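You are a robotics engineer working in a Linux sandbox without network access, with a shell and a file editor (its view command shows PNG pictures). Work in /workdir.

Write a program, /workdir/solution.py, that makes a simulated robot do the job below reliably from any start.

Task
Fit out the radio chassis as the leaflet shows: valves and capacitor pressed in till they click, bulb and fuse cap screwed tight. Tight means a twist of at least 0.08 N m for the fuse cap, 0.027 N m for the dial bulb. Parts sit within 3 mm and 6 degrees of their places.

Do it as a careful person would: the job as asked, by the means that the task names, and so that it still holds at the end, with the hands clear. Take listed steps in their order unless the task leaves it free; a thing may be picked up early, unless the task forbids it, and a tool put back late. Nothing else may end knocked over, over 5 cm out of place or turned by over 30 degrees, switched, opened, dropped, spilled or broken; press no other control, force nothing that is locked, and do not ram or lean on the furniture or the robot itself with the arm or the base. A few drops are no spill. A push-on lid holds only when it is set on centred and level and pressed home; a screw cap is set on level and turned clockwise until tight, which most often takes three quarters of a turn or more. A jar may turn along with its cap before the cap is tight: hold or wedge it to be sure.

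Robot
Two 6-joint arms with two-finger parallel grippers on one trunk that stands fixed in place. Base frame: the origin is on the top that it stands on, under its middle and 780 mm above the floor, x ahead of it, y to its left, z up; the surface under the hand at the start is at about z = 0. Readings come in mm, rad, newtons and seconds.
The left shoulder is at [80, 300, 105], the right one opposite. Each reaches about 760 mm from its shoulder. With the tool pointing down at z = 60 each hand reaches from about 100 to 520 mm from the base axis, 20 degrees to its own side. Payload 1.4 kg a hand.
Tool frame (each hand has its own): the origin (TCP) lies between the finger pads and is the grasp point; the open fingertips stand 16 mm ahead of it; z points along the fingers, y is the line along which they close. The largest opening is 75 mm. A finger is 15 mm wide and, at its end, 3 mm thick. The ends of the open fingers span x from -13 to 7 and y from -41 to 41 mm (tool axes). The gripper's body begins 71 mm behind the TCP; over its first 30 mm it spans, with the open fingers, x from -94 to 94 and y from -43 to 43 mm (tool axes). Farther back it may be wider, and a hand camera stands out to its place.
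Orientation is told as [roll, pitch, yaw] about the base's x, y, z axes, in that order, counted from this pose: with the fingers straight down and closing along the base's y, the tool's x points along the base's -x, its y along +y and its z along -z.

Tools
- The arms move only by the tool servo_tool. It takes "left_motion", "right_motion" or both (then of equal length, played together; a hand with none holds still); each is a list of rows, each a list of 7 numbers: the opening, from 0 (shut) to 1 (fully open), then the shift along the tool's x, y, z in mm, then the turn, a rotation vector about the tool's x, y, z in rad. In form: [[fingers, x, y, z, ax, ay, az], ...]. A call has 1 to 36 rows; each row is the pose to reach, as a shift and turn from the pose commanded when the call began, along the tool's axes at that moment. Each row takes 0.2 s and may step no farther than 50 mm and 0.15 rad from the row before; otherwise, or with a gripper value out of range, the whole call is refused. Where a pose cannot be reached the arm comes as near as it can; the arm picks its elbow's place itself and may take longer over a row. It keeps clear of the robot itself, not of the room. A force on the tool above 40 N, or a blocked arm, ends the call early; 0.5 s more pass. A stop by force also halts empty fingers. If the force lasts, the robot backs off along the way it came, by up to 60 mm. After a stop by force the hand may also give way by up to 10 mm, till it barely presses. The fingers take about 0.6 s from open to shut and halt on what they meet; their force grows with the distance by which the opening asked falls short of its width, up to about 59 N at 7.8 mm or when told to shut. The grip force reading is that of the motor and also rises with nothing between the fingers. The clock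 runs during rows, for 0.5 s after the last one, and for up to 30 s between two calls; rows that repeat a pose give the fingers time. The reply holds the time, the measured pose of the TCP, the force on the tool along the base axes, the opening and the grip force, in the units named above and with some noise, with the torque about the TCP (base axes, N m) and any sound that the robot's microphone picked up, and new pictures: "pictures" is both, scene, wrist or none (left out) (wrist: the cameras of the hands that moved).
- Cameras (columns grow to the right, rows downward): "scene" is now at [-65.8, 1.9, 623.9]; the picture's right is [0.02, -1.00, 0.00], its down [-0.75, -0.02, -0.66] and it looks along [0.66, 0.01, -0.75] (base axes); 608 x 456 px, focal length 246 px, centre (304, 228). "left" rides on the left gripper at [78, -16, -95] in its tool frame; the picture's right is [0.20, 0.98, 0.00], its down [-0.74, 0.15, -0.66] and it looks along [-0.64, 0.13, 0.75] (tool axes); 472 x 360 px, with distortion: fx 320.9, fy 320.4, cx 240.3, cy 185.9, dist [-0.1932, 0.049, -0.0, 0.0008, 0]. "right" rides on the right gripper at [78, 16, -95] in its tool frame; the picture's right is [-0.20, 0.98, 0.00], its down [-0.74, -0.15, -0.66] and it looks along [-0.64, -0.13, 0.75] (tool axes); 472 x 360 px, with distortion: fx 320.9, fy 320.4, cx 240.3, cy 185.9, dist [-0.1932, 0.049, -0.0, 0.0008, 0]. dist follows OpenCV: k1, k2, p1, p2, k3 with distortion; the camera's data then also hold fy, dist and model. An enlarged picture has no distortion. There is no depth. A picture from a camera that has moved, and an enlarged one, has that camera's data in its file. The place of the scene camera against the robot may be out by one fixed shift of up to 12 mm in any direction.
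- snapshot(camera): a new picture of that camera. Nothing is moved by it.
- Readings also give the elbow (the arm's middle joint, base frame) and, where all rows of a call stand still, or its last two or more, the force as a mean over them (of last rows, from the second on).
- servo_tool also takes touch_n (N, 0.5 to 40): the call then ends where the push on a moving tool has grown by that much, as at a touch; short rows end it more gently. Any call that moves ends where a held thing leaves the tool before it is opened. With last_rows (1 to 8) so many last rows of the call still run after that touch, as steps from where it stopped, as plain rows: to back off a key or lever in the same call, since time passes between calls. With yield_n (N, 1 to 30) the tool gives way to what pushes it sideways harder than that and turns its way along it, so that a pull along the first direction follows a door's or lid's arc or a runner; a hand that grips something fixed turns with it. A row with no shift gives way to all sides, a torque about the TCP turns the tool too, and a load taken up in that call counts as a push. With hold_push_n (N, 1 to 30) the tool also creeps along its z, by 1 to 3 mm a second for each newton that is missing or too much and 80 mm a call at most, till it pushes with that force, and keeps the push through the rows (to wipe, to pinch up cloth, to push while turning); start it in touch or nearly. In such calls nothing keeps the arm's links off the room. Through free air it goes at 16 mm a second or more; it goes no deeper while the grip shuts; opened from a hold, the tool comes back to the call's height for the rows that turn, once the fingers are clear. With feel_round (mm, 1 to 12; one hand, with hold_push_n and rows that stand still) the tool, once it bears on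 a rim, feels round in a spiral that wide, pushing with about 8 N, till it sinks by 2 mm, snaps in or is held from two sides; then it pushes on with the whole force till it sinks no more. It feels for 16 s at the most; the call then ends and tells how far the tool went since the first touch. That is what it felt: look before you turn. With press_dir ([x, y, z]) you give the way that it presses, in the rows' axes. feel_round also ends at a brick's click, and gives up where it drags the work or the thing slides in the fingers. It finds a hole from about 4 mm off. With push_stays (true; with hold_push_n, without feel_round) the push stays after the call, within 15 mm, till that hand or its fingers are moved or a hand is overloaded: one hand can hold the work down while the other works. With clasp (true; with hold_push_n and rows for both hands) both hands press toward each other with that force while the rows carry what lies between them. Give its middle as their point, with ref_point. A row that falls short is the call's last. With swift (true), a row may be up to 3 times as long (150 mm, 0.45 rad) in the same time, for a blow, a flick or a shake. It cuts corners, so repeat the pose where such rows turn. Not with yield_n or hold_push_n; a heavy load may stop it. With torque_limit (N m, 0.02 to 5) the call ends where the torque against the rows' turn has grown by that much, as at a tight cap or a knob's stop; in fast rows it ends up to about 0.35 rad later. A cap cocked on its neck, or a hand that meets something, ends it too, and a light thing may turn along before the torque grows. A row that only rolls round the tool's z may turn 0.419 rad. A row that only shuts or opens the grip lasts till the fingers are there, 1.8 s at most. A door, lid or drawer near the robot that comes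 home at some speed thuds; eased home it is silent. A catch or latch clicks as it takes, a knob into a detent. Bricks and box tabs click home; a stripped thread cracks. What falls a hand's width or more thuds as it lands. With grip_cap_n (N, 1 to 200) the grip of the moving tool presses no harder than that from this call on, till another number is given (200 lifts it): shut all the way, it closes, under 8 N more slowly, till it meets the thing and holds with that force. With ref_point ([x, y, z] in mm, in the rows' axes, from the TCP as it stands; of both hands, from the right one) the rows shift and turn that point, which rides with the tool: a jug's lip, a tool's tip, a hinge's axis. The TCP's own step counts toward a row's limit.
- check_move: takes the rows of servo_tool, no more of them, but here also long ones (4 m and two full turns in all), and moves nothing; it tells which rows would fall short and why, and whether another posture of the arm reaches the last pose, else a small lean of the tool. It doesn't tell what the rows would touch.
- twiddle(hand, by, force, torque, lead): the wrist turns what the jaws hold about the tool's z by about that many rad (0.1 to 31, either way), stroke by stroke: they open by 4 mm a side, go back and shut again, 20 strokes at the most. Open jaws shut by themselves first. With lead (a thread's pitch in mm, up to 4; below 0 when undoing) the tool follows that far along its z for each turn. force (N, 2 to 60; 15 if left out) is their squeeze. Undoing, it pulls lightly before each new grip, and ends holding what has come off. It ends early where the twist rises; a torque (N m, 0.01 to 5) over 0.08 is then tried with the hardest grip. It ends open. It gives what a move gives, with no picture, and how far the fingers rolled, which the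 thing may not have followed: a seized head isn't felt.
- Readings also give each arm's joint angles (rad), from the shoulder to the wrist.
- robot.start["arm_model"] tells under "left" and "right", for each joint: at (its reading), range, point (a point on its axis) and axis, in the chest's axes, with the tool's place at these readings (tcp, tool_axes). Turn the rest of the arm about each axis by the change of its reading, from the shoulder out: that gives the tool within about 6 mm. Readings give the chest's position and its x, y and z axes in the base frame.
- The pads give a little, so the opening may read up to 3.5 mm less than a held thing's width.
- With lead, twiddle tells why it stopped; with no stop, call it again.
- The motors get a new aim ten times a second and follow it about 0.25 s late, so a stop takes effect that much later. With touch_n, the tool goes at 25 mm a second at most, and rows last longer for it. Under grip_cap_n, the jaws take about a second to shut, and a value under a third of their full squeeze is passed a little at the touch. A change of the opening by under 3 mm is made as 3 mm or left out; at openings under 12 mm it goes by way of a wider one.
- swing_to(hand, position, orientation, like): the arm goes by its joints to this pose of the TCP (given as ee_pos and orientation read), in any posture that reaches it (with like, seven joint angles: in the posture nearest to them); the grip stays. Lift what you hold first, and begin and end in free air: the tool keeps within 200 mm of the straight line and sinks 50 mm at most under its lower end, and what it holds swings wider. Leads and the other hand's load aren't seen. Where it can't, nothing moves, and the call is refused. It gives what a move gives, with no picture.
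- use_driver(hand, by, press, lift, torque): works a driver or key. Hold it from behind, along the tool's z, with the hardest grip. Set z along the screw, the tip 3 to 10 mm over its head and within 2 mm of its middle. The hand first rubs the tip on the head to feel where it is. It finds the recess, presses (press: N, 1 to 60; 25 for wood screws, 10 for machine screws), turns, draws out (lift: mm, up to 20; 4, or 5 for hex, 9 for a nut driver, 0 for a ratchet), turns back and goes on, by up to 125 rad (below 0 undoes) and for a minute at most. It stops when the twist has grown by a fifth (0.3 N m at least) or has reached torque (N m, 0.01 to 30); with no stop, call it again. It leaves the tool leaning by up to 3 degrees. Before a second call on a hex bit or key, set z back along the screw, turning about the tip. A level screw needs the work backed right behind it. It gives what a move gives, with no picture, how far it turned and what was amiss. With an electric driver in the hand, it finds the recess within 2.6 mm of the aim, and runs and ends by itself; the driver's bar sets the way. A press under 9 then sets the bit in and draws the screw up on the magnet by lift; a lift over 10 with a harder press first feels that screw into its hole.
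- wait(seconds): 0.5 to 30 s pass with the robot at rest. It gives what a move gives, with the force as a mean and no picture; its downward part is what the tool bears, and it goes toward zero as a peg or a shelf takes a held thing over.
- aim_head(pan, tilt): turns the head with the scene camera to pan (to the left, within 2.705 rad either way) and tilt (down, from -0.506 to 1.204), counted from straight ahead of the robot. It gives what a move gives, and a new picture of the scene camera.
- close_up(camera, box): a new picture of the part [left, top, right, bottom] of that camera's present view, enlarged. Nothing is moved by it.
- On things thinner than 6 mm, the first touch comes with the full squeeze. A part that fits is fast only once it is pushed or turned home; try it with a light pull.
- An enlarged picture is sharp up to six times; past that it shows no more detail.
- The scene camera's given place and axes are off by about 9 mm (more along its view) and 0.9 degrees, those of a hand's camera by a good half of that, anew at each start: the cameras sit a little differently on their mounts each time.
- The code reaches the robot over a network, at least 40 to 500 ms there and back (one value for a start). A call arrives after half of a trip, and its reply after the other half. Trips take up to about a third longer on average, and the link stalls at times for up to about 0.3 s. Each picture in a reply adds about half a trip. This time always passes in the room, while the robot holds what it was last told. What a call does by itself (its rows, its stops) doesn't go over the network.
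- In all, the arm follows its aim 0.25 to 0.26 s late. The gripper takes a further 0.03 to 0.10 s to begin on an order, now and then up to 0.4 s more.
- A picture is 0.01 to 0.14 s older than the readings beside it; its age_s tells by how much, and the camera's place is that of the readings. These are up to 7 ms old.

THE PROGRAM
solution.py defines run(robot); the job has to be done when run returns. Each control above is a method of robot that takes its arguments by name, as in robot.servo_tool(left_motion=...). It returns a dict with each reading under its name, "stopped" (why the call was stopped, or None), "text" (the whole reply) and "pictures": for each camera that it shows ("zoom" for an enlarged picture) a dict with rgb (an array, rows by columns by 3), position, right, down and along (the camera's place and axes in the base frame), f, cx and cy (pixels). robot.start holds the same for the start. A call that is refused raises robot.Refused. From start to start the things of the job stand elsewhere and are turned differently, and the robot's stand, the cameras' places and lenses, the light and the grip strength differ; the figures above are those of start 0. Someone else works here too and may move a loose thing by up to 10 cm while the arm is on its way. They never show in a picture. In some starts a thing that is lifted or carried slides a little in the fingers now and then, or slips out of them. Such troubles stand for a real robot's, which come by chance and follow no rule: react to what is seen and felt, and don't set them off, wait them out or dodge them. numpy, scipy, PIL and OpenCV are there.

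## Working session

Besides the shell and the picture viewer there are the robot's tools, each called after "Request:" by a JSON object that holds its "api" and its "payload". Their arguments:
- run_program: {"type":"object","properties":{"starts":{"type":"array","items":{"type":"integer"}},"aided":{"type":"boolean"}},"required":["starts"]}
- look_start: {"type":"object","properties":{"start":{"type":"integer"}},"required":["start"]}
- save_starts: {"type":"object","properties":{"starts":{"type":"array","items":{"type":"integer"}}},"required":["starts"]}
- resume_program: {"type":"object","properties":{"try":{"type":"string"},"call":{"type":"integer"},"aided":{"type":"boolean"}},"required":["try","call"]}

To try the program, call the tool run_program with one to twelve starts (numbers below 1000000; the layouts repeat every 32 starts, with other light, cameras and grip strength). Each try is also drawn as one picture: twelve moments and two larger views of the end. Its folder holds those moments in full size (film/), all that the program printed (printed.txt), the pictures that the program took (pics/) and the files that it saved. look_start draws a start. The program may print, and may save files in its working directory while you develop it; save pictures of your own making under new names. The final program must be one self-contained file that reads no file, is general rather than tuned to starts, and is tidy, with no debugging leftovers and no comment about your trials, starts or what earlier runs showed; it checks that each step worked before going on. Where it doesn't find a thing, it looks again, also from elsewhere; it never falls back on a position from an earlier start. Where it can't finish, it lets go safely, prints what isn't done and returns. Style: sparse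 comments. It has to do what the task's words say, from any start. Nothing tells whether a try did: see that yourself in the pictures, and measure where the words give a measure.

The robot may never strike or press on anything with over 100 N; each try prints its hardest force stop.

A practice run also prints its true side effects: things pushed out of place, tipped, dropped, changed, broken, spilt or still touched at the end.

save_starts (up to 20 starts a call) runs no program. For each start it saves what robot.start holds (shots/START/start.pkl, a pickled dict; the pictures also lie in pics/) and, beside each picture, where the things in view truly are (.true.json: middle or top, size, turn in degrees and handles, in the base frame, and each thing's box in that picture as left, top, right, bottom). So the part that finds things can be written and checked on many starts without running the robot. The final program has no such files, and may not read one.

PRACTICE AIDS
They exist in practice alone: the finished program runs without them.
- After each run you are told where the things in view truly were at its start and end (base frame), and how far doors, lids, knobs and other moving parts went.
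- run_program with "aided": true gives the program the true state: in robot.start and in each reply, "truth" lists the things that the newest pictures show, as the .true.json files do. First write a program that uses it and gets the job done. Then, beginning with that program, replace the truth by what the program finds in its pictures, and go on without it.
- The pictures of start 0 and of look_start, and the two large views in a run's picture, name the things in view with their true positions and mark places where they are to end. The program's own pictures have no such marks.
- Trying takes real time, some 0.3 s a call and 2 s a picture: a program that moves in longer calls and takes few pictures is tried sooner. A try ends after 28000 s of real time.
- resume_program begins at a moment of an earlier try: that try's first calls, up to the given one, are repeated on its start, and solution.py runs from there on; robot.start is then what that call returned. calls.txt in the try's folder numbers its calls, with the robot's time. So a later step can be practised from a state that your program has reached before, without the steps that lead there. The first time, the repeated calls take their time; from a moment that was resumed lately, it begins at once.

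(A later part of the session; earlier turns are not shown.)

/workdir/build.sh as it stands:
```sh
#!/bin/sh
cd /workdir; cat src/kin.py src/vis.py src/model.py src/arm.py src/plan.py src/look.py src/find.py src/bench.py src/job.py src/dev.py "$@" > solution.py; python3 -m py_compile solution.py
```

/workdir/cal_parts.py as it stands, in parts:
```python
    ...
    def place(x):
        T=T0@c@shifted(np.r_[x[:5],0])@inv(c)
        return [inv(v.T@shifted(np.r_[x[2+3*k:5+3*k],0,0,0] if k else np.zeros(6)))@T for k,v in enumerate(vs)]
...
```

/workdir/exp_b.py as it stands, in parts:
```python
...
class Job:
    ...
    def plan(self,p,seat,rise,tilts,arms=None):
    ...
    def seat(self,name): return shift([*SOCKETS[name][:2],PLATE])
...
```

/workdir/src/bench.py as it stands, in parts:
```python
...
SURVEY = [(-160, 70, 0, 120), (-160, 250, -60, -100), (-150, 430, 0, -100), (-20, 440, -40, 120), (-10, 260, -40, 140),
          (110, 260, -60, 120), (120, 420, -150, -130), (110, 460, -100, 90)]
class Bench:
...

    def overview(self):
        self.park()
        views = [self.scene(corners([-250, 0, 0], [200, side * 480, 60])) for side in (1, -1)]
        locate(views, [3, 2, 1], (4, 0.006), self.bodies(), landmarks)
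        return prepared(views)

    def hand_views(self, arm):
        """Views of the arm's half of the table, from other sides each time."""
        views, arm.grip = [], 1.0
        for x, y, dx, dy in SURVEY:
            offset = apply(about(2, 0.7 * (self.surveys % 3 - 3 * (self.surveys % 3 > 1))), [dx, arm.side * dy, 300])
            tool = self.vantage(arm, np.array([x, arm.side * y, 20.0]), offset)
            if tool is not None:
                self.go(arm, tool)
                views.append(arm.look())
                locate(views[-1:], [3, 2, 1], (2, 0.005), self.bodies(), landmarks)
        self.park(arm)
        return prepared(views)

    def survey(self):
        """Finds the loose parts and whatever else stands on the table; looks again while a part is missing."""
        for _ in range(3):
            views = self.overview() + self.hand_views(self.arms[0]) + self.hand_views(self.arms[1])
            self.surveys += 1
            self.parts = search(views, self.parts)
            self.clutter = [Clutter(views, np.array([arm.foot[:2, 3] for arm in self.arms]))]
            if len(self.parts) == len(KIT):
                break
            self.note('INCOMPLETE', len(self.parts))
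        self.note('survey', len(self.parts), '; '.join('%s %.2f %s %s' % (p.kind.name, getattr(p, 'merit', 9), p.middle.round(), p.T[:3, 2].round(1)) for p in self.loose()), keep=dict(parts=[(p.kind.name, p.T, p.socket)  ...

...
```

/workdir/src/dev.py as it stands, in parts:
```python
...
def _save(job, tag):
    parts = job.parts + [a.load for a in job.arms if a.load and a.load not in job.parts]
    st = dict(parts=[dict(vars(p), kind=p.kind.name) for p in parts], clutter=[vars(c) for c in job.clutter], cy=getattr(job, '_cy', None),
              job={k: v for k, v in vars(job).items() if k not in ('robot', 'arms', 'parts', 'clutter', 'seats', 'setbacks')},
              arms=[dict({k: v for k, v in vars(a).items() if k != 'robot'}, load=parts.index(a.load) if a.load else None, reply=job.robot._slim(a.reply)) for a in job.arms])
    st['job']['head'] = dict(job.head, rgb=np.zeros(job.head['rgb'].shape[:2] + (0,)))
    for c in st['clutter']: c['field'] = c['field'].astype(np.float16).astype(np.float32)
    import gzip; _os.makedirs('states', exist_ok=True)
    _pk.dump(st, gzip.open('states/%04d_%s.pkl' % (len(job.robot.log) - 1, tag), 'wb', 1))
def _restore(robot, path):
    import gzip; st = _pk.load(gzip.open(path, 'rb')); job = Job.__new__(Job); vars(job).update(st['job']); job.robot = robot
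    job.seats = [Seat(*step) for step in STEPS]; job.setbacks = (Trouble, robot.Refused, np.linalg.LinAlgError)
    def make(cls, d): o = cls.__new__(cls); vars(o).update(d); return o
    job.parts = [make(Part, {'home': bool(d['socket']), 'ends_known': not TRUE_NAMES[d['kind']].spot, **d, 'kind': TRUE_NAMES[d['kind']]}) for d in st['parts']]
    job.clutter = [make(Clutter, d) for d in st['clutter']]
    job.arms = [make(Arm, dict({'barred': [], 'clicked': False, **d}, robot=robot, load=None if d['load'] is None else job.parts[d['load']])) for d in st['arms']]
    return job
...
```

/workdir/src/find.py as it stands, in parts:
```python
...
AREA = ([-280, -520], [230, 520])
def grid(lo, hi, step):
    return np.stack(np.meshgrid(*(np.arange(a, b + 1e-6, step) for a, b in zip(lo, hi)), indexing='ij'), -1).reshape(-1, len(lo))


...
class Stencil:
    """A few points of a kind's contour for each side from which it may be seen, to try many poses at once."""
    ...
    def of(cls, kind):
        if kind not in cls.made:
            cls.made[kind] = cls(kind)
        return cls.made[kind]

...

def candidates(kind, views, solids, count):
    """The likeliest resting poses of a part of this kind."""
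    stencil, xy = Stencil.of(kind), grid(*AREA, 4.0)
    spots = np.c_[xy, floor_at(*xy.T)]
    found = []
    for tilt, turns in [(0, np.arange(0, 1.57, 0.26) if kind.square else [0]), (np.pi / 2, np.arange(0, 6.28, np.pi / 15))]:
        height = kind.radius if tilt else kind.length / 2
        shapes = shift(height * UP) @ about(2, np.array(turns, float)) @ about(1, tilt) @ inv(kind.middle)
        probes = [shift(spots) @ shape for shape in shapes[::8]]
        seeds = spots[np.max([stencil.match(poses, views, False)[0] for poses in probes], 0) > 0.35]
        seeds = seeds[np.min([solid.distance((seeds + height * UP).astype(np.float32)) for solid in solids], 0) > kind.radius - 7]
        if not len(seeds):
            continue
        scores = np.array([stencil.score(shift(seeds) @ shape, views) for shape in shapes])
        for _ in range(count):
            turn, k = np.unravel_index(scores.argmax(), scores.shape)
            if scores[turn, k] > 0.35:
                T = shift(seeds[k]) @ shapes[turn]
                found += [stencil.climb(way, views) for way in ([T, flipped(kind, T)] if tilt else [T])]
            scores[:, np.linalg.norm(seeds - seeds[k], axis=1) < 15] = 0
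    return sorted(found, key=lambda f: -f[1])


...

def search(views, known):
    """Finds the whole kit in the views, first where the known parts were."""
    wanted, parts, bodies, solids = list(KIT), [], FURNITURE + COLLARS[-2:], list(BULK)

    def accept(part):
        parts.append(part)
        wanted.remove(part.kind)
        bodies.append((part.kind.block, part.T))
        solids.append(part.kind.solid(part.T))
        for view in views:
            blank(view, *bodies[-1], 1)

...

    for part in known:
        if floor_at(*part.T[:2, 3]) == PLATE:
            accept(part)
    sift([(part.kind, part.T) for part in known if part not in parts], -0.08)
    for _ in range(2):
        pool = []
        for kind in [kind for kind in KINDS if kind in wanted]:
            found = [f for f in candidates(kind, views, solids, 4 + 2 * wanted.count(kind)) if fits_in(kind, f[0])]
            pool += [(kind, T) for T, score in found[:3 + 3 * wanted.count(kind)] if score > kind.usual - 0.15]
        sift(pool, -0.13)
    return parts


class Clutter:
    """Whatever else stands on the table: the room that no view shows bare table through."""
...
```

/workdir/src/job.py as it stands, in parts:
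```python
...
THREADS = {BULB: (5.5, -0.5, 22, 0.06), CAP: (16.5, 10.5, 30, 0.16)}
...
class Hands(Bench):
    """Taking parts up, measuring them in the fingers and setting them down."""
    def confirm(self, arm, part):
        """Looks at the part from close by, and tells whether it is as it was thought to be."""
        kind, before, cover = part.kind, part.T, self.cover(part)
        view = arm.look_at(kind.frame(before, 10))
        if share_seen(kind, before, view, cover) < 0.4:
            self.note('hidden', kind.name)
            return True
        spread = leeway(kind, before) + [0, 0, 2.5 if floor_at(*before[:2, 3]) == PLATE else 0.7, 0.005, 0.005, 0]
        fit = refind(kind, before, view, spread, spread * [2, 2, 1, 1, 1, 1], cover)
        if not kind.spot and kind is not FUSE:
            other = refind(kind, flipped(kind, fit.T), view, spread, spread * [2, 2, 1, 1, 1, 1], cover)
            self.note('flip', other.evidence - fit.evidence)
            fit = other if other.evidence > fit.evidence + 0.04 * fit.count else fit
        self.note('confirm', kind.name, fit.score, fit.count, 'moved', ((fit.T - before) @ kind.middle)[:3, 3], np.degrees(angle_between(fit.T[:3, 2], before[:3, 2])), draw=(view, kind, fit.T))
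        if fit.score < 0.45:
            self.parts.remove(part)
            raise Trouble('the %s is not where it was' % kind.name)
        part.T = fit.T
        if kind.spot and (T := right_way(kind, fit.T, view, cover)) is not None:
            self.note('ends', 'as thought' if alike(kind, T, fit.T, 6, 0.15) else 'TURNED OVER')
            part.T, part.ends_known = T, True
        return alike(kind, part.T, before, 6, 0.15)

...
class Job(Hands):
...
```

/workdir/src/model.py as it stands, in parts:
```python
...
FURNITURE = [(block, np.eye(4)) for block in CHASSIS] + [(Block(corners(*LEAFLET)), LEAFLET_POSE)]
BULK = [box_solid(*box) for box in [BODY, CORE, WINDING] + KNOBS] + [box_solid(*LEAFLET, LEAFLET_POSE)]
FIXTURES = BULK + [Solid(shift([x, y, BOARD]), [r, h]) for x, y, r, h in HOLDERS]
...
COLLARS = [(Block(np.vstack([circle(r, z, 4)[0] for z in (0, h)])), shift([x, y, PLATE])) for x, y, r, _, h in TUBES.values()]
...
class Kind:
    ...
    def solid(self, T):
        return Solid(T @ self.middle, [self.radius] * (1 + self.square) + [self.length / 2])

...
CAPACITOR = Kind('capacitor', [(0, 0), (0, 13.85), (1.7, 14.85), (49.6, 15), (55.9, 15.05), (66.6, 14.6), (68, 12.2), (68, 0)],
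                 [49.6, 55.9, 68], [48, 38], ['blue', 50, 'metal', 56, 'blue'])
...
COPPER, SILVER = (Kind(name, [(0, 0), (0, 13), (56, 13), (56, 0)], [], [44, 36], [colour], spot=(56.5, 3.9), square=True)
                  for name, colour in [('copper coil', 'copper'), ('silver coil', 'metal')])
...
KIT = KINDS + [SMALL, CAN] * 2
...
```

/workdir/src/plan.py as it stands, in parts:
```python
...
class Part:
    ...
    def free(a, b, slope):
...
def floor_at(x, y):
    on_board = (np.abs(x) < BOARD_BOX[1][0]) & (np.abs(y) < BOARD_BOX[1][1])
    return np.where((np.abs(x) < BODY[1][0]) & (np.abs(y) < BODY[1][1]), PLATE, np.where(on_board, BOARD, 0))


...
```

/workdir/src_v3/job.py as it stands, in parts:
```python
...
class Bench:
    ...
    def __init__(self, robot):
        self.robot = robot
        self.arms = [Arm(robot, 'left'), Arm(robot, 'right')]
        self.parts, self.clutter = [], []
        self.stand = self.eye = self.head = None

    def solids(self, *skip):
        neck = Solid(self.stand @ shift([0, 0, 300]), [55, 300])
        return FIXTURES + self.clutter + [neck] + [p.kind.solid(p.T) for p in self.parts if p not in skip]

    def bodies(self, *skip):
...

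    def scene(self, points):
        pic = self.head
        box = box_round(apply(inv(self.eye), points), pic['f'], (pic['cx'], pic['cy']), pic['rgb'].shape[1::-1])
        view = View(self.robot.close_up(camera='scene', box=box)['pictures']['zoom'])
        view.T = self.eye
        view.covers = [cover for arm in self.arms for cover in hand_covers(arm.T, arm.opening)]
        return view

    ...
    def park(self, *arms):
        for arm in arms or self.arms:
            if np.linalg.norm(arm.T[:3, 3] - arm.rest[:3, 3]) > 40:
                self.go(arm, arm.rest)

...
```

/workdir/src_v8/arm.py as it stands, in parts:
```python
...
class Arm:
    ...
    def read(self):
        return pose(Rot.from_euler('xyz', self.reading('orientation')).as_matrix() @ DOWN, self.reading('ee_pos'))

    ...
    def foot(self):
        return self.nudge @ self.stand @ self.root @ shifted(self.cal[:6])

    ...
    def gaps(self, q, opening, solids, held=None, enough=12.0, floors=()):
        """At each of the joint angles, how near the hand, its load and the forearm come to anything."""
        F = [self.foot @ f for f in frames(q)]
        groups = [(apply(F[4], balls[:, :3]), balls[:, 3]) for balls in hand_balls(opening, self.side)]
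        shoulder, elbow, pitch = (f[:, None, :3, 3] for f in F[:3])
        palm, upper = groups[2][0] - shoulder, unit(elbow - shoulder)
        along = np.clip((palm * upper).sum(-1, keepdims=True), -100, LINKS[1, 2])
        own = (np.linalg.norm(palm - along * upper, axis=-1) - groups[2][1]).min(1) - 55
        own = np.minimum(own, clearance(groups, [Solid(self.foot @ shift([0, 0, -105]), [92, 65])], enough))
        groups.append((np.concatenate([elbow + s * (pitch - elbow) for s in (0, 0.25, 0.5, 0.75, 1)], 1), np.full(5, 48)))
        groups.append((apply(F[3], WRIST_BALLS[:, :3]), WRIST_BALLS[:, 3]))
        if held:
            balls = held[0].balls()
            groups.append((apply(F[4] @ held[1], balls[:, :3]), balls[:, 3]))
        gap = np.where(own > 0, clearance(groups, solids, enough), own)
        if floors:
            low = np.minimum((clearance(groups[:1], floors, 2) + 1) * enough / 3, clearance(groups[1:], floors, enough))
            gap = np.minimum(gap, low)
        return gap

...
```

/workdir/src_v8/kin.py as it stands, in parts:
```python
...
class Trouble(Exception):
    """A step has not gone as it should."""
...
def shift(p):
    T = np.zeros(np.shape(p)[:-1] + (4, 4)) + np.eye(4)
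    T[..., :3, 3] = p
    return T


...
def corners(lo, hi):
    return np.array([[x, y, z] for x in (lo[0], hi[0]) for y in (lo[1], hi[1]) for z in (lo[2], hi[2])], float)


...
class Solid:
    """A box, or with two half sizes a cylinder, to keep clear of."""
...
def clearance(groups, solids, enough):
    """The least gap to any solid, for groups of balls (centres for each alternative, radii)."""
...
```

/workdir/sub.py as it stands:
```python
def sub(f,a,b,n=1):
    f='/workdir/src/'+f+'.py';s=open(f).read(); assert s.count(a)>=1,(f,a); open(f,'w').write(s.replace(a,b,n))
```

```bash
cd /workdir; cat src/plan.py src/vis.py
```

```text
# ---------------------------------------------------------------- planning

class Part:
    def __init__(self, kind, T):
        self.kind, self.T, self.socket, self.home, self.level = kind, T, None, False, 3
        self.origin, self.likeness, self.ends_known = self.middle, None, not kind.spot

    @property
    def middle(self):
        return (self.T @ self.kind.middle)[:3, 3]


def route(arm, goal, solids, held=None):
    """Joint angles to pass on the way to the goal."""
    solids = solids + FLOORS
    start, opening = arm.q, max(arm.opening, 0 if held else arm.grip * FULL)
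    ends = arm.gaps(np.array([start, goal]), opening, solids, held, 16)
    tips = arm.tool_at(np.array([start, goal]))[:, :3, 3]
    weights, known = np.array([1, 1.5, 1, 0.5, 0.3, 0.2]), {}

    def free(a, b, slope):
        key = (a.tobytes(), b.tobytes(), slope)
        if key not in known:
            q = np.linspace(a, b, int(np.abs((b - a) * [1, 1, 1, 0.7, 0.5, 0.3]).max() / 0.025) + 2)
            away = np.linalg.norm(arm.tool_at(q)[:, None, :3, 3] - tips, axis=-1)
            need = np.minimum(15, (np.minimum(ends, 4) - 1.5 + slope * away).min(1))
            known[key] = np.all(arm.gaps(q, opening, solids, held, 16) >= need)
        return known[key]

    def raised(q, up, back):
        return np.clip(q + [0, -up - 0.75 * back, back, 0, 0, 0], arm.lo + 0.1, arm.hi - 0.1) if up or back else q

    def length(path):
        return np.linalg.norm(np.diff(path, axis=0) * weights, axis=1).sum()

    lifts = [(0, 0), (0.08, 0), (0.18, 0), (0.3, 0), (0.45, 0), (0.15, 0.25), (0.35, 0.35), (0.6, 0.5), (0.1, -0.25), (0.2, -0.5)]
    for path in sorted(([start, raised(start, *a), raised(goal, *b), goal] for a in lifts for b in lifts), key=length):
        if all(free(path[k], path[k + 1], 0.15) for k in (0, 2, 1)):
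            return path[1:]
    rng, trees = np.random.default_rng(0), [[[start]], [[goal]]]
    for k in range(600):
        aim = rng.normal((start, goal)[k % 2], 0.3 / weights ** 0.5) if k % 4 < 2 else rng.uniform(arm.lo, arm.hi)
        tree, other = trees[k % 2], trees[1 - k % 2]
        branch = min(tree, key=lambda b: length([b[-1], aim]))
        q = branch[-1] + (np.clip(aim, arm.lo + 0.1, arm.hi - 0.1) - branch[-1]) * rng.uniform(0.1, 0.6)
        if free(branch[-1], q, 0.05):
            tree.append(branch + [q])
            back = min(other, key=lambda b: length([b[-1], q]))
            if free(q, back[-1], 0.05):
                return (tree[-1] + back[::-1])[::1 - 2 * (k % 2)][1:]
    raise Trouble('no way for the %s arm' % arm.hand)


def floor_at(x, y):
    on_board = (np.abs(x) < BOARD_BOX[1][0]) & (np.abs(y) < BOARD_BOX[1][1])
    return np.where((np.abs(x) < BODY[1][0]) & (np.abs(y) < BODY[1][1]), PLATE, np.where(on_board, BOARD, 0))


def resting(kind, x, y, yaw, tilt):
    """The part's pose with its middle over this spot, just touching the floor."""
    T = about(2, yaw) @ about(1, tilt) @ inv(kind.middle)
    return shift([x, y, floor_at(x, y) - apply(T, kind.block.points)[:, 2].min()]) @ T


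def alike(kind, A, B, distance, angle):
    return np.linalg.norm(((A - B) @ kind.middle)[:3, 3]) < distance and angle_between(A[:3, 2], B[:3, 2]) < angle


def aligned(kind, T, like):
    """The pose T, turned about the part's axis to be as near as may be to the other."""
    R = T[:3, :3].T @ like[:3, :3]
    spin = np.arctan2(R[1, 0] - R[0, 1], R[0, 0] + R[1, 1])
    return T @ about(2, np.round(spin / (np.pi / 2)) * np.pi / 2 if kind.square else spin)


def hold_of(height, tilt, depth):
    """The part's pose in the hand: gripped at this height, the tool tilted off its axis, so far toward the tips."""
    return shift([0, 0, depth]) @ about(1, np.pi + np.radians(tilt)) @ shift([0, 0, -height])


def pinched(kind, hold):
    """The hold once the fingers have centred the part between them."""
    height = apply(inv(hold), [0, 0, 6])[2]
    level = about(1, np.arctan2(hold[0, 2], hold[2, 2]))
    return aligned(kind, shift(apply(hold, height * UP) * [1, 0, 1]) @ level @ shift(-height * UP), hold)


def grip_width(kind, hold):
    return kind.width(apply(inv(hold), [0, 0, 6])[2])


def cost_of(arm, stations, solids):
    """For alternatives that each pass the stations (tool poses, opening), how awkward they are."""
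    angles = [arm.joints_for(T) for T, _ in stations]
    room = np.min([arm.room(q) for q in angles], 0)
    cost = np.where(room > 0.04, 2 * np.maximum(0, 1 - room / 0.3) ** 2 + 0.25 * np.abs(angles[0][:, 4:]).sum(1), np.inf)
    gap = np.full(len(cost), 12.0)
    for q, (_, opening) in zip(angles, stations):
        ok = np.isfinite(cost) & (gap > 0)
        if ok.any():
            gap[ok] = np.minimum(gap[ok], arm.gaps(q[ok], opening, solids, floors=FLOORS))
    return np.where(gap > 0, cost + 5 * (1 - gap / 12) ** 2, np.inf)


def reach_costs(arm, kind, places, holds, solids, rise=30, taking=True):
    """For each place of the part and each hold, the cost and the tool pose of the best way round to stand."""
    upright = abs(places[0][2, 2]) > 0.8
    spins = np.arange(0, 6.28, np.pi / (2 if kind.square else 12 if upright else 18))
    if kind.square and taking and not upright:
        spins = (spins[:, None] + [-0.3, -0.15, 0, 0.15, 0.3]).ravel()
    tools = np.array(places)[:, None, None] @ about(2, spins) @ inv(np.array(holds))[:, None]
    cost = np.full(tools.shape[:3], np.inf)
    widths = np.ceil([grip_width(kind, hold) for hold in holds])
    for width in set(widths):
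        chosen = (tools[..., 2, 2] < -0.2) & (np.abs(tools[..., 2, 1]) < 0.6) & (widths == width)[:, None]
        T, free, back = tools[chosen], width + (10 if taking else 7), 50 if taking else 30
        if len(T):
            stations = [(T @ shift([0, 0, -share * back]), free) for share in (0, 0.5, 1)] + [(shift(rise * UP) @ T, width)]
            cost[chosen] = (12 if kind.square else 5) * np.abs(T[:, 2, 1]) + cost_of(arm, stations, solids)
    return cost.min(2), np.take_along_axis(tools, cost.argmin(2)[..., None, None, None], 2)[:, :, 0]


class Move:
    """One carry: the arm takes the part with the tool at pick, and brings it within so many carries of its seat."""

    def __init__(self, cost, arm, hold, pick, level):
        self.cost, self.arm, self.hold, self.pick, self.level = cost, arm, hold, pick, level


class Plan:
    """The way of one part to its seat: laid anew, stood up and set in, as far as these are needed."""

    HOP = 2.5

    def __init__(self, arms, part, seat, solids):
        self.arms, self.part, self.kind, self.seat, self.solids = arms, part, part.kind, seat, solids
        self.stages = {}

    def holds(self, tilts, heights, depths):
        """Holds with their drawbacks."""
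        chosen = [(h, t, d) for t in tilts for h in heights for d in depths]
        return (np.array([hold_of(*c) for c in chosen]),
                np.array([0.4 * list(heights).index(h) + 0.15 * (d - 6) + (0.04 * abs(t - 18) if abs(t) < 45 else 0) for h, t, d in chosen]))

    def spots(self, room, count):
        xy = [(x, y) for x in np.arange(-270, -139, 32) for y in np.arange(-330, 331, 33)]
        xy += [(x, s * y) for x in (-70, -25, 20, 65) for y in (225, 275, 325) for s in (1, -1)]
        P = np.array([[x, y, floor_at(x, y) + 10] for x, y in xy], np.float32)
        gap = np.min([solid.distance(P) for solid in self.solids], 0)
        gap = np.minimum(gap, np.abs((np.abs(P[:, :2]) - BOARD_BOX[1][:2]).max(1)) + 18)
        cost = np.linalg.norm(P - self.part.origin, axis=1) / 200 + np.hypot(P[:, 0] + 170, P[:, 1]) / 100 - np.minimum(gap, 110) / 30
        chosen = []
        for k in np.argsort(cost):
            if gap[k] > room and len(chosen) < count and all(np.hypot(*np.subtract(xy[k], c)) > 40 for c in chosen):
                chosen.append(xy[k])
        return chosen

    def stage(self, level):
        """The poses that are so many carries from the seat (3: any to get rid of it), and what the rest costs from each."""
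        kind = self.kind
        if level == 0:
            return [self.seat], np.zeros(1)
        if level not in self.stages:
            if level == 1:
                spots = PLATE_SPOTS if kind.length < 40 else self.spots(40, 16)
                poses = [resting(kind, x, y, yaw, 0) for x, y in spots for yaw in ((0, 0.5, 1) if kind.square else (0,))]
                holds, drawbacks = self.holds([10, 20, 30, 40], kind.grips, [6])
            else:
                poses = [resting(kind, x, y, yaw, np.pi / 2 + slant) for x, y in self.spots(kind.length / 2 + 25, 6)
                         for yaw in np.arange(0, 6.28, np.pi / 4) for slant in ([0] if level == 2 else [0, -0.5, 0.5, -1, 1])]
                holds, drawbacks = self.holds([-48, 55, 62, 70], kind.grips[:1], [9 if kind.radius > 10 else 13])
            poses = [T for T in poses if not alike(kind, T, self.part.T, 20, 0.4)]
            last = level == 3 or (level == 1 and self.seat is None)
            rest = np.array([8 * abs(T[2, 2]) * (level == 3) if last else np.inf for T in poses])
            for arm in self.arms if poses and np.isinf(rest).all() else []:
                onward = self.puts(arm, holds, level - 1)[0].min(0, initial=np.inf) + drawbacks
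                ok = np.isfinite(onward)
                if ok.any():
                    rest = np.minimum(rest, (reach_costs(arm, kind, poses, holds[ok], self.solids)[0] + onward[ok]).min(1) + self.HOP)
            keep = np.flatnonzero(np.isfinite(rest))
            self.stages[level] = [poses[k] for k in keep], rest[keep]
        return self.stages[level]

    def puts(self, arm, holds, level):
        """For each pose of that stage and each hold, the cost from there on and the tool's pose."""
        poses, rest = self.stage(level)
        if not poses:
            return np.zeros((0, len(holds))), None
        cost, tools = reach_costs(arm, self.kind, poses, holds, self.solids, 30 if level else self.kind.rise, False)
        return cost + rest[:, None], tools

    def best_put(self, arm, hold, levels):
        """Where to take the part as it now sits in the hand: the stage, the part's pose and the tool's."""
        for level in levels:
            cost, tools = self.puts(arm, [hold], level)
            if np.isfinite(cost).any():
                return level, self.stage(level)[0][cost.argmin()], tools[cost.argmin(), 0]
        raise Trouble('no place to set the %s down' % self.kind.name)

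    def first_move(self, enough):
        """The best first carry; one that leads farther from the seat than `enough` only if there is no other."""
        kind, best, T = self.kind, None, self.part.T
        tilts = np.r_[-125, -110, -100:-75:10, -70, -62, -55, -48, -40:45:10, 48, 55, 62, 70, 80:105:10, 110, 125]
        heights = kind.grips + ([kind.length / 2] if abs(T[2, 2]) < 0.8 and kind.width(kind.length / 2) > 2 * kind.radius - 0.5 else [])
        depths = [6] if abs(T[2, 2]) > 0.8 and kind.length > 40 else [6, 9, 11.5, 13]
        holds, drawbacks = self.holds(tilts, heights, depths)
        each = len(heights) * len(depths)
        picks = [[a[0] for a in reach_costs(arm, kind, [T], holds, self.solids)] for arm in self.arms]
        for level, fitting in enumerate([(tilts >= 0) & (tilts <= 40), np.abs(tilts) <= 80, np.abs(tilts) > 45]):
            if (level == 0 and (self.seat is None or T[2, 2] < 0.8)) or (best and (best.cost < 5 + 3 * level or level > enough)):
                continue
            for arm, (taking, tools) in zip(self.arms, picks):
                taking = np.where(np.repeat(fitting, each), taking + drawbacks, np.inf)
                order = np.argsort(taking, kind='stable')
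                order = [k for k in order if np.isfinite(taking[k])]
                if level:
                    order = [k for i, k in enumerate(order) if sum(j // each == k // each for j in order[:i]) < 3 - level]
                if order:
                    cost = self.puts(arm, holds[order], level)[0].min(0, initial=np.inf) + taking[order]
                    if cost.min() < (best.cost if best else np.inf):
                        k = order[cost.argmin()]
                        best = Move(cost.min(), arm, holds[k], tools[k], level)
        return best

# ---------------------------------------------------------------- pictures

def camera_pose(pic):
    R = np.array([pic['right'], pic['down'], pic['along']], float).T
    return pose(Rot.from_matrix(R).as_matrix(), pic['position'])


class View:
    """An undistorted picture. T is the camera's pose in the chassis frame, given its pose as read."""

    def __init__(self, pic):
        self.rgb = np.asarray(pic['rgb'], np.uint8)
        self.h, self.w = self.rgb.shape[:2]
        self.f = pic['f']
        self.c = np.array([pic['cx'], pic['cy']]) - 0.5
        self.given = camera_pose(pic)
        self.T = self.given
        self.tone = np.log(cv2.GaussianBlur(self.rgb.astype(np.float32), (0, 0), 0.7) + 30)
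        self.covers = []
        self.colours = self.depth = None
        self.cache = {}

    def pixels(self, Pc):
        return self.c + self.f * Pc[..., :2] / np.maximum(Pc[..., 2:], 1.0)

    def project(self, P):
        return self.pixels(apply(inv(self.T), P))

    def rays(self, uv):
        uv = np.asarray(uv, float)
        return np.concatenate([(uv - self.c) / self.f, np.ones(uv.shape[:-1] + (1,))], -1) @ self.T[:3, :3].T

    def on_plane(self, uv, z):
        d = self.rays(uv)
        return self.T[:3, 3] + d * ((z - self.T[2, 3]) / np.minimum(d[..., 2:], -1e-6))

    def shows(self, uv, border=2):
        ok = (uv[..., 0] > border) & (uv[..., 0] < self.w - 1 - border)
        ok &= (uv[..., 1] > border) & (uv[..., 1] < self.h - 1 - border)
        return ok

    def lookup(self, image, uv):
        return image[np.clip(uv[..., 1] + 0.5, 0, self.h - 1).astype(int), np.clip(uv[..., 0] + 0.5, 0, self.w - 1).astype(int)]

    def edges_along(self, uv, normal, reach):
        """The strongest edges on each normal: their offsets in pixels and their strengths in 0..1."""
        s = np.arange(-np.ceil(reach) - 2, np.ceil(reach) + 3)
        line = uv[:, None] + s[None, :, None] * normal[:, None]
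        along = normal[:, None, ::-1] * [1, -1]
        prof = sum(cv2.remap(self.tone, (line + k * along).astype(np.float32), None, cv2.INTER_LINEAR,
                             borderMode=cv2.BORDER_REPLICATE) for k in (-2, -1, 0, 1, 2)) / 5
        d = prof[:, 2:] - prof[:, :-2]
        grey = d.mean(2, keepdims=True)
        mag = np.sqrt(grey[..., 0] ** 2 + 2 * ((d - grey) ** 2).sum(2))
        a, b, c = mag[:, :-2], mag[:, 1:-1], mag[:, 2:]
        peak = np.where((b > a) & (b >= c), b, 0)
        at = s[2:-2] + np.clip(0.5 * (a - c) / np.minimum(a - 2 * b + c, -1e-9), -0.5, 0.5)
        best = np.argsort(-peak, 1)[:, :6]
        peak = np.take_along_axis(peak, best, 1)
        return np.take_along_axis(at, best, 1), peak ** 2 / (peak ** 2 + 0.07 ** 2)

    def oriented(self, spread):
        """For each of 12 normal directions, how strong an edge lies within about `spread` pixels."""
        spread = int(round(spread))
        if spread not in self.cache:
            tone = cv2.GaussianBlur(self.tone, (0, 0), 0.8)
            grey = tone.mean(2, keepdims=True)
            tone = grey / 3 ** 0.5 + 2 ** 0.5 * (tone - grey)
            gx, gy = (cv2.Sobel(tone, cv2.CV_32F, *k, scale=0.25) for k in ((1, 0), (0, 1)))
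            xx, yy, xy = (cv2.GaussianBlur((p * q).sum(2), (0, 0), 1.0) for p, q in ((gx, gx), (gy, gy), (gx, gy)))
            power, angle = np.hypot(xx - yy, 2 * xy), np.arctan2(2 * xy, xx - yy)
            strength = power / (power + 0.045 ** 2)
            disc = cv2.getStructuringElement(cv2.MORPH_ELLIPSE, (2 * spread + 1,) * 2)
            maps = []
            for k in range(12):
                m = (strength * np.exp(3.0 * (np.cos(angle - k * np.pi / 6) - 1))).astype(np.float32)
                maps.append(cv2.blur(cv2.dilate(m, disc), (spread // 2 * 2 + 1,) * 2))
            self.cache[spread] = np.stack([(255 * m).astype(np.uint8) for m in maps], -1)
        return self.cache[spread]

    def edge_support(self, uv, tangent, spread):
        k = np.round(np.arctan2(tangent[..., 0], -tangent[..., 1]) * 12 / np.pi).astype(int) % 12
        v = np.clip(uv[..., 1] + 0.5, 0, self.h - 1).astype(int)
        return self.oriented(spread)[v, np.clip(uv[..., 0] + 0.5, 0, self.w - 1).astype(int), k] / np.float32(255)

    def hues(self):
        """Brightness, warmth and redness against yellowness, as logarithms."""
        logs = np.log(cv2.GaussianBlur(self.rgb.astype(np.float32), (0, 0), 1.0) + 6)
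        return logs @ np.array([[1 / 3, 1, 1], [1 / 3, 0, -2], [1 / 3, -1, 1]], np.float32)


def circle(r, z, step, centre=(0, 0)):
    a = np.linspace(0, 2 * np.pi, max(8, int(2 * np.pi * r / step)), endpoint=False)
    out = np.c_[np.cos(a), np.sin(a), 0 * a]
    return r * out + [centre[0], centre[1], z], np.c_[-out[:, 1], out[:, 0], 0 * a], out


def segment(a, b, step):
    a, b = np.asarray(a, float), np.asarray(b, float)
    n = max(1, int(np.linalg.norm(b - a) / step))
    return a + ((np.arange(n) + 0.5) / n)[:, None] * (b - a), np.tile(unit(b - a), (n, 1))


def box_edges(lo, hi, eye, step, rounded=0.0, inner=True):
    """The outline of a box as seen from the eye, and the edges inside it."""
    ends, lines = np.array([np.add(lo, rounded), np.subtract(hi, rounded)], float), []
    for k in range(3):
        across = [(k + 1) % 3, (k + 2) % 3]
        for sides in ([0, 0], [0, 1], [1, 0], [1, 1]):
            a, b = ends.copy()
            a[across] = b[across] = ends[sides, across]
            out = np.zeros(3)
            out[across] = np.subtract(sides, 0.5)
            facing = ((eye - a) * out > 0).sum()
            if facing == 1:
                normal = np.cross(b - a, eye - a)
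                out = normal * np.sign(normal @ out)
            if facing == 1 or (facing and inner):
                lines.append(segment(a + rounded * unit(out), b + rounded * unit(out), step))
    return lines


def lathe_edges(profile, marks, eye, step):
    """Outline of a turned body (profile: height, radius) and its marked circles, as seen from the eye."""
    lines, across, bearing = [], np.hypot(eye[0], eye[1]) + 1e-9, np.arctan2(eye[1], eye[0])
    normals = [unit([z1 - z0, r0 - r1]) for (z0, r0), (z1, r1) in zip(profile, profile[1:])]
    for (z0, r0), (z1, r1), (nr, nz) in zip(profile, profile[1:], normals):
        c = (r0 - nz * (eye[2] - z0) / nr) / across if abs(nr) > 1e-6 else 2
        if abs(c) < 1:
            for a in (bearing + np.arccos(c), bearing - np.arccos(c)):
                lines.append(segment([r0 * np.cos(a), r0 * np.sin(a), z0], [r1 * np.cos(a), r1 * np.sin(a), z1], step))
    for (z, r), before, after in zip(profile[1:], normals, normals[1:]):
        P, tangent, out = circle(r, z, step)
        radial = out @ eye - r
        one, other = (n[0] * radial + n[1] * (eye[2] - z) > 0 for n in (before, after))
        keep = one | other if z in marks else one ^ other
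        lines.append((P[keep], tangent[keep]))
    return lines


def joined(lines):
    return np.vstack([P for P, _ in lines]), np.vstack([t for _, t in lines])


def hidden(P, eye, bodies, grow=-0.4):
    """Which points are covered by any of the bodies, given as (block, its pose)."""
    gone = np.zeros(len(P), bool)
    for block, T in bodies:
        back = inv(T)
        gone |= block.hides(apply(back, P), apply(back, eye), grow)
    return gone


class Fit:
    """Moves model contours onto picture edges, from coarse to fine, under a Gaussian prior.

    sights: (view, contour) pairs, contour(eye, step) giving points and tangents in the body's frame.
    place(x): the body's pose in the camera of each sight. prior(x): whitened residuals.
    """

    def __init__(self, sights, place, prior, x, widths, step=2.0):
        self.x = np.array(x, float)
        for width in widths:
            found = [self.gather(view, contour, T, width, step) for (view, contour), T in zip(sights, place(self.x))]
            for shrink in (1.0, 1.0, 0.7, 0.7):
                self.step(found, place, prior, width * shrink)
        self.found = [self.gather(view, contour, T, widths[-1], step) for (view, contour), T in zip(sights, place(self.x))]
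        self.hits = [(power * np.exp(-0.5 * (at / max(1.0, 0.45 * scale)) ** 2)).max(1, initial=0)
                     for _, _, _, _, at, power, scale in self.found]
        self.count = sum(len(h) for h in self.hits)
        self.score = sum(h.sum() for h in self.hits) / max(self.count, 20)

    @staticmethod
    def gather(view, contour, T, width, step):
        P, tangent = contour(inv(T)[:3, 3], step)
        Pc = apply(T, P)
        uv = view.pixels(Pc)
        d = view.pixels(apply(T, P + 0.1 * tangent)) - uv
        length = np.linalg.norm(d, axis=1)
        ok = view.shows(uv, 3) & (Pc[:, 2] > 20) & (length > 0.025 * view.f / np.maximum(Pc[:, 2], 20))
        if not ok.any():
            return view, P[ok], uv[ok], uv[ok], np.zeros((0, 1)), np.zeros((0, 1)), 1.0
        normal = d[ok, ::-1] * [1, -1] / length[ok, None]
        scale = view.f / np.median(Pc[ok, 2])
        at, power = view.edges_along(uv[ok], normal, max(2.5, 2.5 * width * scale))
        return view, P[ok], uv[ok], normal, at, power, scale

    def step(self, found, place, prior, width):
        def offsets(x):
            return np.concatenate([((view.pixels(apply(T, P)) - uv) * normal).sum(1)
                                   for (view, P, uv, normal, *_), T in zip(found, place(x))] + [prior(x)])

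        now = offsets(self.x)
        aim, weight, start = np.zeros(len(now)), np.ones(len(now)), 0
        for _, P, _, _, at, power, scale in found:
            part = slice(start, start + len(P))
            start += len(P)
            sigma = max(0.8, width * scale)
            w = power * np.exp(-0.5 * ((at - now[part, None]) / sigma) ** 2)
            total = w.sum(1)
            aim[part] = (w * at).sum(1) / (total + 1e-12)
            weight[part] = total / (total + 0.25) / (2 * sigma) ** 2
        J = np.array([(offsets(self.x + 1e-4 * e) - now) / 1e-4 for e in np.eye(len(self.x))]).T
        self.information = (J * weight[:, None]).T @ J + 1e-9 * np.eye(len(self.x))
        self.x = self.x + np.linalg.solve(self.information, J.T @ (weight * (aim - now)))


def whitener(information, slip, wobble):
    return inv(np.linalg.cholesky(inv(information) + np.diag([slip] * 3 + [wobble] * 3) ** 2))


def box_round(Pc, f, centre, size):
    """The box of a camera's picture that holds these points (camera frame), with a border."""
    uv = centre + f * Pc[:, :2] / np.maximum(Pc[:, 2:], 10)
    half = np.maximum(np.ptp(uv, axis=0) * 0.55 + 6, 0.085 * np.array(size))
    half = min((half / size).max(), 0.5) * np.array(size)
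    middle = np.clip((uv.max(0) + uv.min(0)) / 2, half, size - half)
    return [float(v) for v in np.r_[middle - half, middle + half]]
```

```bash
cd /workdir; cp -r src src_v9; cat sub.py; cat > e5.py <<'EOF'
from sub import sub
sub('find', '''def candidates(kind, views, solids, count):
    """The likeliest resting poses of a part of this kind."""
    stencil, xy = Stencil.of(kind), grid(*AREA, 4.0)
    spots = np.c_[xy, floor_at(*xy.T)]
    found = []
''', '''def search_area(places):
    """Spots on the floor, all over the working area and round these places."""
    xy = grid(np.subtract(AREA[0], 140), np.add(AREA[1], 140), 4.0)
    inside = ((xy >= AREA[0]) & (xy <= AREA[1])).all(1)
    xy = xy[np.any([inside] + [np.linalg.norm(xy - place[:2], axis=1) < 140 for place in places], 0)]
    return np.c_[xy, floor_at(*xy.T)]


def candidates(kind, views, spots, solids, count):
    """The likeliest resting poses of a part of this kind."""
    stencil, found = Stencil.of(kind), []
''')
sub('find', '''def search(views, known):
    """Finds the whole kit in the views, first where the known parts were."""
    wanted, parts, bodies, solids = list(KIT), [], FURNITURE + COLLARS[-2:], list(BULK)
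''', '''def search(views, known, spots, solids):
    """Finds the whole kit in the views: first where the known parts were, then at the spots that the solids leave free."""
    wanted, parts, bodies, solids = list(KIT), [], FURNITURE + COLLARS[-2:], list(solids)
''')
sub('find', "candidates(kind, views, solids, 4 + 2", "candidates(kind, views, spots, solids, 4 + 2")
sub('bench', '''        self.parts, self.clutter = [], []
''', '''        self.parts, self.lost, self.clutter = [], [], []
''')
sub('bench', '''    def solids(self, *skip):
        neck = Solid(self.stand @ shift([0, 0, 300]), [48, 300])
        return FIXTURES + self.clutter + [neck] + [p.kind.solid(p.T) for p in self.parts if p not in skip]
''', '''    @property
    def neck(self):
        return Solid(self.stand @ shift([0, 0, 300]), [48, 300])

    def solids(self, *skip):
        return FIXTURES + self.clutter + [self.neck] + [p.kind.solid(p.T) for p in self.parts if p not in skip]
''')
sub('bench', '''    def scene(self, points):
''', '''    def forget(self, part):
        self.parts.remove(part)
        self.lost.append(part)

    def scene(self, points):
''')
sub('bench', '''    def overview(self):
        self.park()
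        views = [self.scene(corners([-250, 0, 0], [200, side * 480, 60])) for side in (1, -1)]
''', '''    def overview(self, places=()):
        self.park()
        views = [self.scene(corners([-250, 0, 0], [200, side * 480, 60])) for side in (1, -1)]
        views += [self.scene(corners([x - 140, y - 140, 0], [x + 140, y + 140, 60])) for x, y, _ in places]
''')
sub('bench', '''    def hand_views(self, arm):
        """Views of the arm's half of the table, from other sides each time."""
        views, arm.grip = [], 1.0
        for x, y, dx, dy in SURVEY:
''', '''    def hand_views(self, arm, places):
        """Views of the arm's half of the table and of these places, from other sides each time."""
        views, arm.grip = [], 1.0
        extra = [(x + dx, arm.side * y, 50 - dx, 60) for x, y, _ in places for dx in (-60, 60) if arm.side * y > -120]
        for x, y, dx, dy in SURVEY + extra:
''')
sub('bench', '''        for _ in range(3):
            views = self.overview() + self.hand_views(self.arms[0]) + self.hand_views(self.arms[1])
            self.surveys += 1
            self.parts = search(views, self.parts)
            self.clutter = [Clutter(views, np.array([arm.foot[:2, 3] for arm in self.arms]))]
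            if len(self.parts) == len(KIT):
                break
            self.note('INCOMPLETE', len(self.parts))
''', '''        places = []
        for _ in range(3):
            views = self.overview(places) + self.hand_views(self.arms[0], places) + self.hand_views(self.arms[1], places)
            self.surveys += 1
            known = self.parts
            self.parts = search(views, known, search_area(places), BULK + [self.neck] + [arm.plinth for arm in self.arms])
            self.clutter = [Clutter(views, np.array([arm.foot[:2, 3] for arm in self.arms]))]
            kinds = [part.kind for part in self.parts]
            self.lost = [part for part in self.lost + known if kinds.count(part.kind) < KIT.count(part.kind)
                         and all(np.linalg.norm(part.middle - found.middle) > 15 for found in self.parts)]
            if len(kinds) == len(KIT):
                break
            places = [part.middle for part in self.lost[-3:]]
            self.note('INCOMPLETE', len(self.parts), places)
''')
sub('bench', '''                self.parts.remove(part)
                self.survey()''', '''                self.forget(part)
                self.survey()''')
sub('arm', '''    @property
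    def held(self):
''', '''    @property
    def plinth(self):
        return Solid(self.foot @ shift([0, 0, -105]), [92, 65])

    @property
    def held(self):
''')
sub('arm', "clearance(groups, [Solid(self.foot @ shift([0, 0, -105]), [92, 65])], enough)", "clearance(groups, [self.plinth], enough)")
s = open('src/job.py').read(); print(s.count('self.parts.remove(part)')); open('src/job.py','w').write(s.replace('self.parts.remove(part)', 'self.forget(part)'))
sub('dev', "if k not in ('robot', 'arms', 'parts', 'clutter', 'seats', 'setbacks')}", "if k not in ('robot', 'arms', 'parts', 'lost', 'clutter', 'seats', 'setbacks')}")
sub('dev', "job.robot = robot\n", "job.robot = robot; job.lost = []\n")
EOF
./py e5.py; ./build.sh; W=200 ./n.sh 023 'TROUBLE|survey|INCOMPL' | grep -A14 -i 'start70' | cut -c1-220 | head -30; ls runs | tail -3; ls runs/023*/ | head
```

```text
def sub(f,a,b,n=1):
    f='/workdir/src/'+f+'.py';s=open(f).read(); assert s.count(a)>=1,(f,a); open(f,'w').write(s.replace(a,b,n))
5
023_start75
023_start76
023_start79
runs/023_start69/:
calls.txt
d0091_confirm.jpg
d0096_hold.jpg
d0100_hold.jpg
d0108_confirm.jpg
d0110_confirm.jpg
d0115_hold.jpg
d0118_hold.jpg
d0125_confirm.jpggrep: runs/023/notes.txt: No such file or directory
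```

```bash
cd /workdir; cat > exp12.py <<'EOF'

_here = _os.getcwd().split('start')[-1].split('_')[0]
if _here == '96':
    _ins2, _press2, _once = Job.insert, Job.press, set()
    def _no_press(self, arm, seat):
        if (seat.kind, seat.name) in _once or seat.kind in THREADS: return _ins2(self, arm, seat)
        _once.add((seat.kind, seat.name)); Job.press = lambda *a: None
        try: _ins2(self, arm, seat)
        finally: Job.press = _press2
        self.note('TEST not home', seat.kind.name)
        return False
    Job.insert = _no_press
if _here == '97':
    _bring2, _once = Hands.bring, set()
    def _bring3(self, arm, plan, levels):
        if plan.kind in (CAPACITOR, COPPER) and plan.kind not in _once:
            _once.add(plan.kind); self.note('TEST trouble'); raise Trouble('test')
        if plan.seat is None and plan.kind in (CAPACITOR, COPPER) and (plan.kind, 3) not in _once:
            _once.add((plan.kind, 3)); levels = [3]
        return _bring2(self, arm, plan, levels)
    Hands.bring = _bring3
EOF
./build.sh exp12.py; cat tmp/steps tmp/calls tmp/limit tmp/resume; cat n.sh; ls -d runs/023*; grep -n "set_down(arm, self.bring" src/job.py
```

```text
300
7000
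#!/bin/sh
# n.sh run pattern : notes of a run
grep -E "${2:-.}" runs/$1/notes.txt | sed -e 's/stopped in row //' -e 's/ (right hand)//' -e 's/ (left hand)//' -e 's/  */ /g' | cut -c1-${W:-230}
runs/023_start69
runs/023_start70
runs/023_start71
runs/023_start72
runs/023_start73
runs/023_start75
runs/023_start76
runs/023_start79
192:                self.set_down(arm, self.bring(arm, Plan(self.arms, part, None, self.solids(part)), [1, 2, 3]))
```

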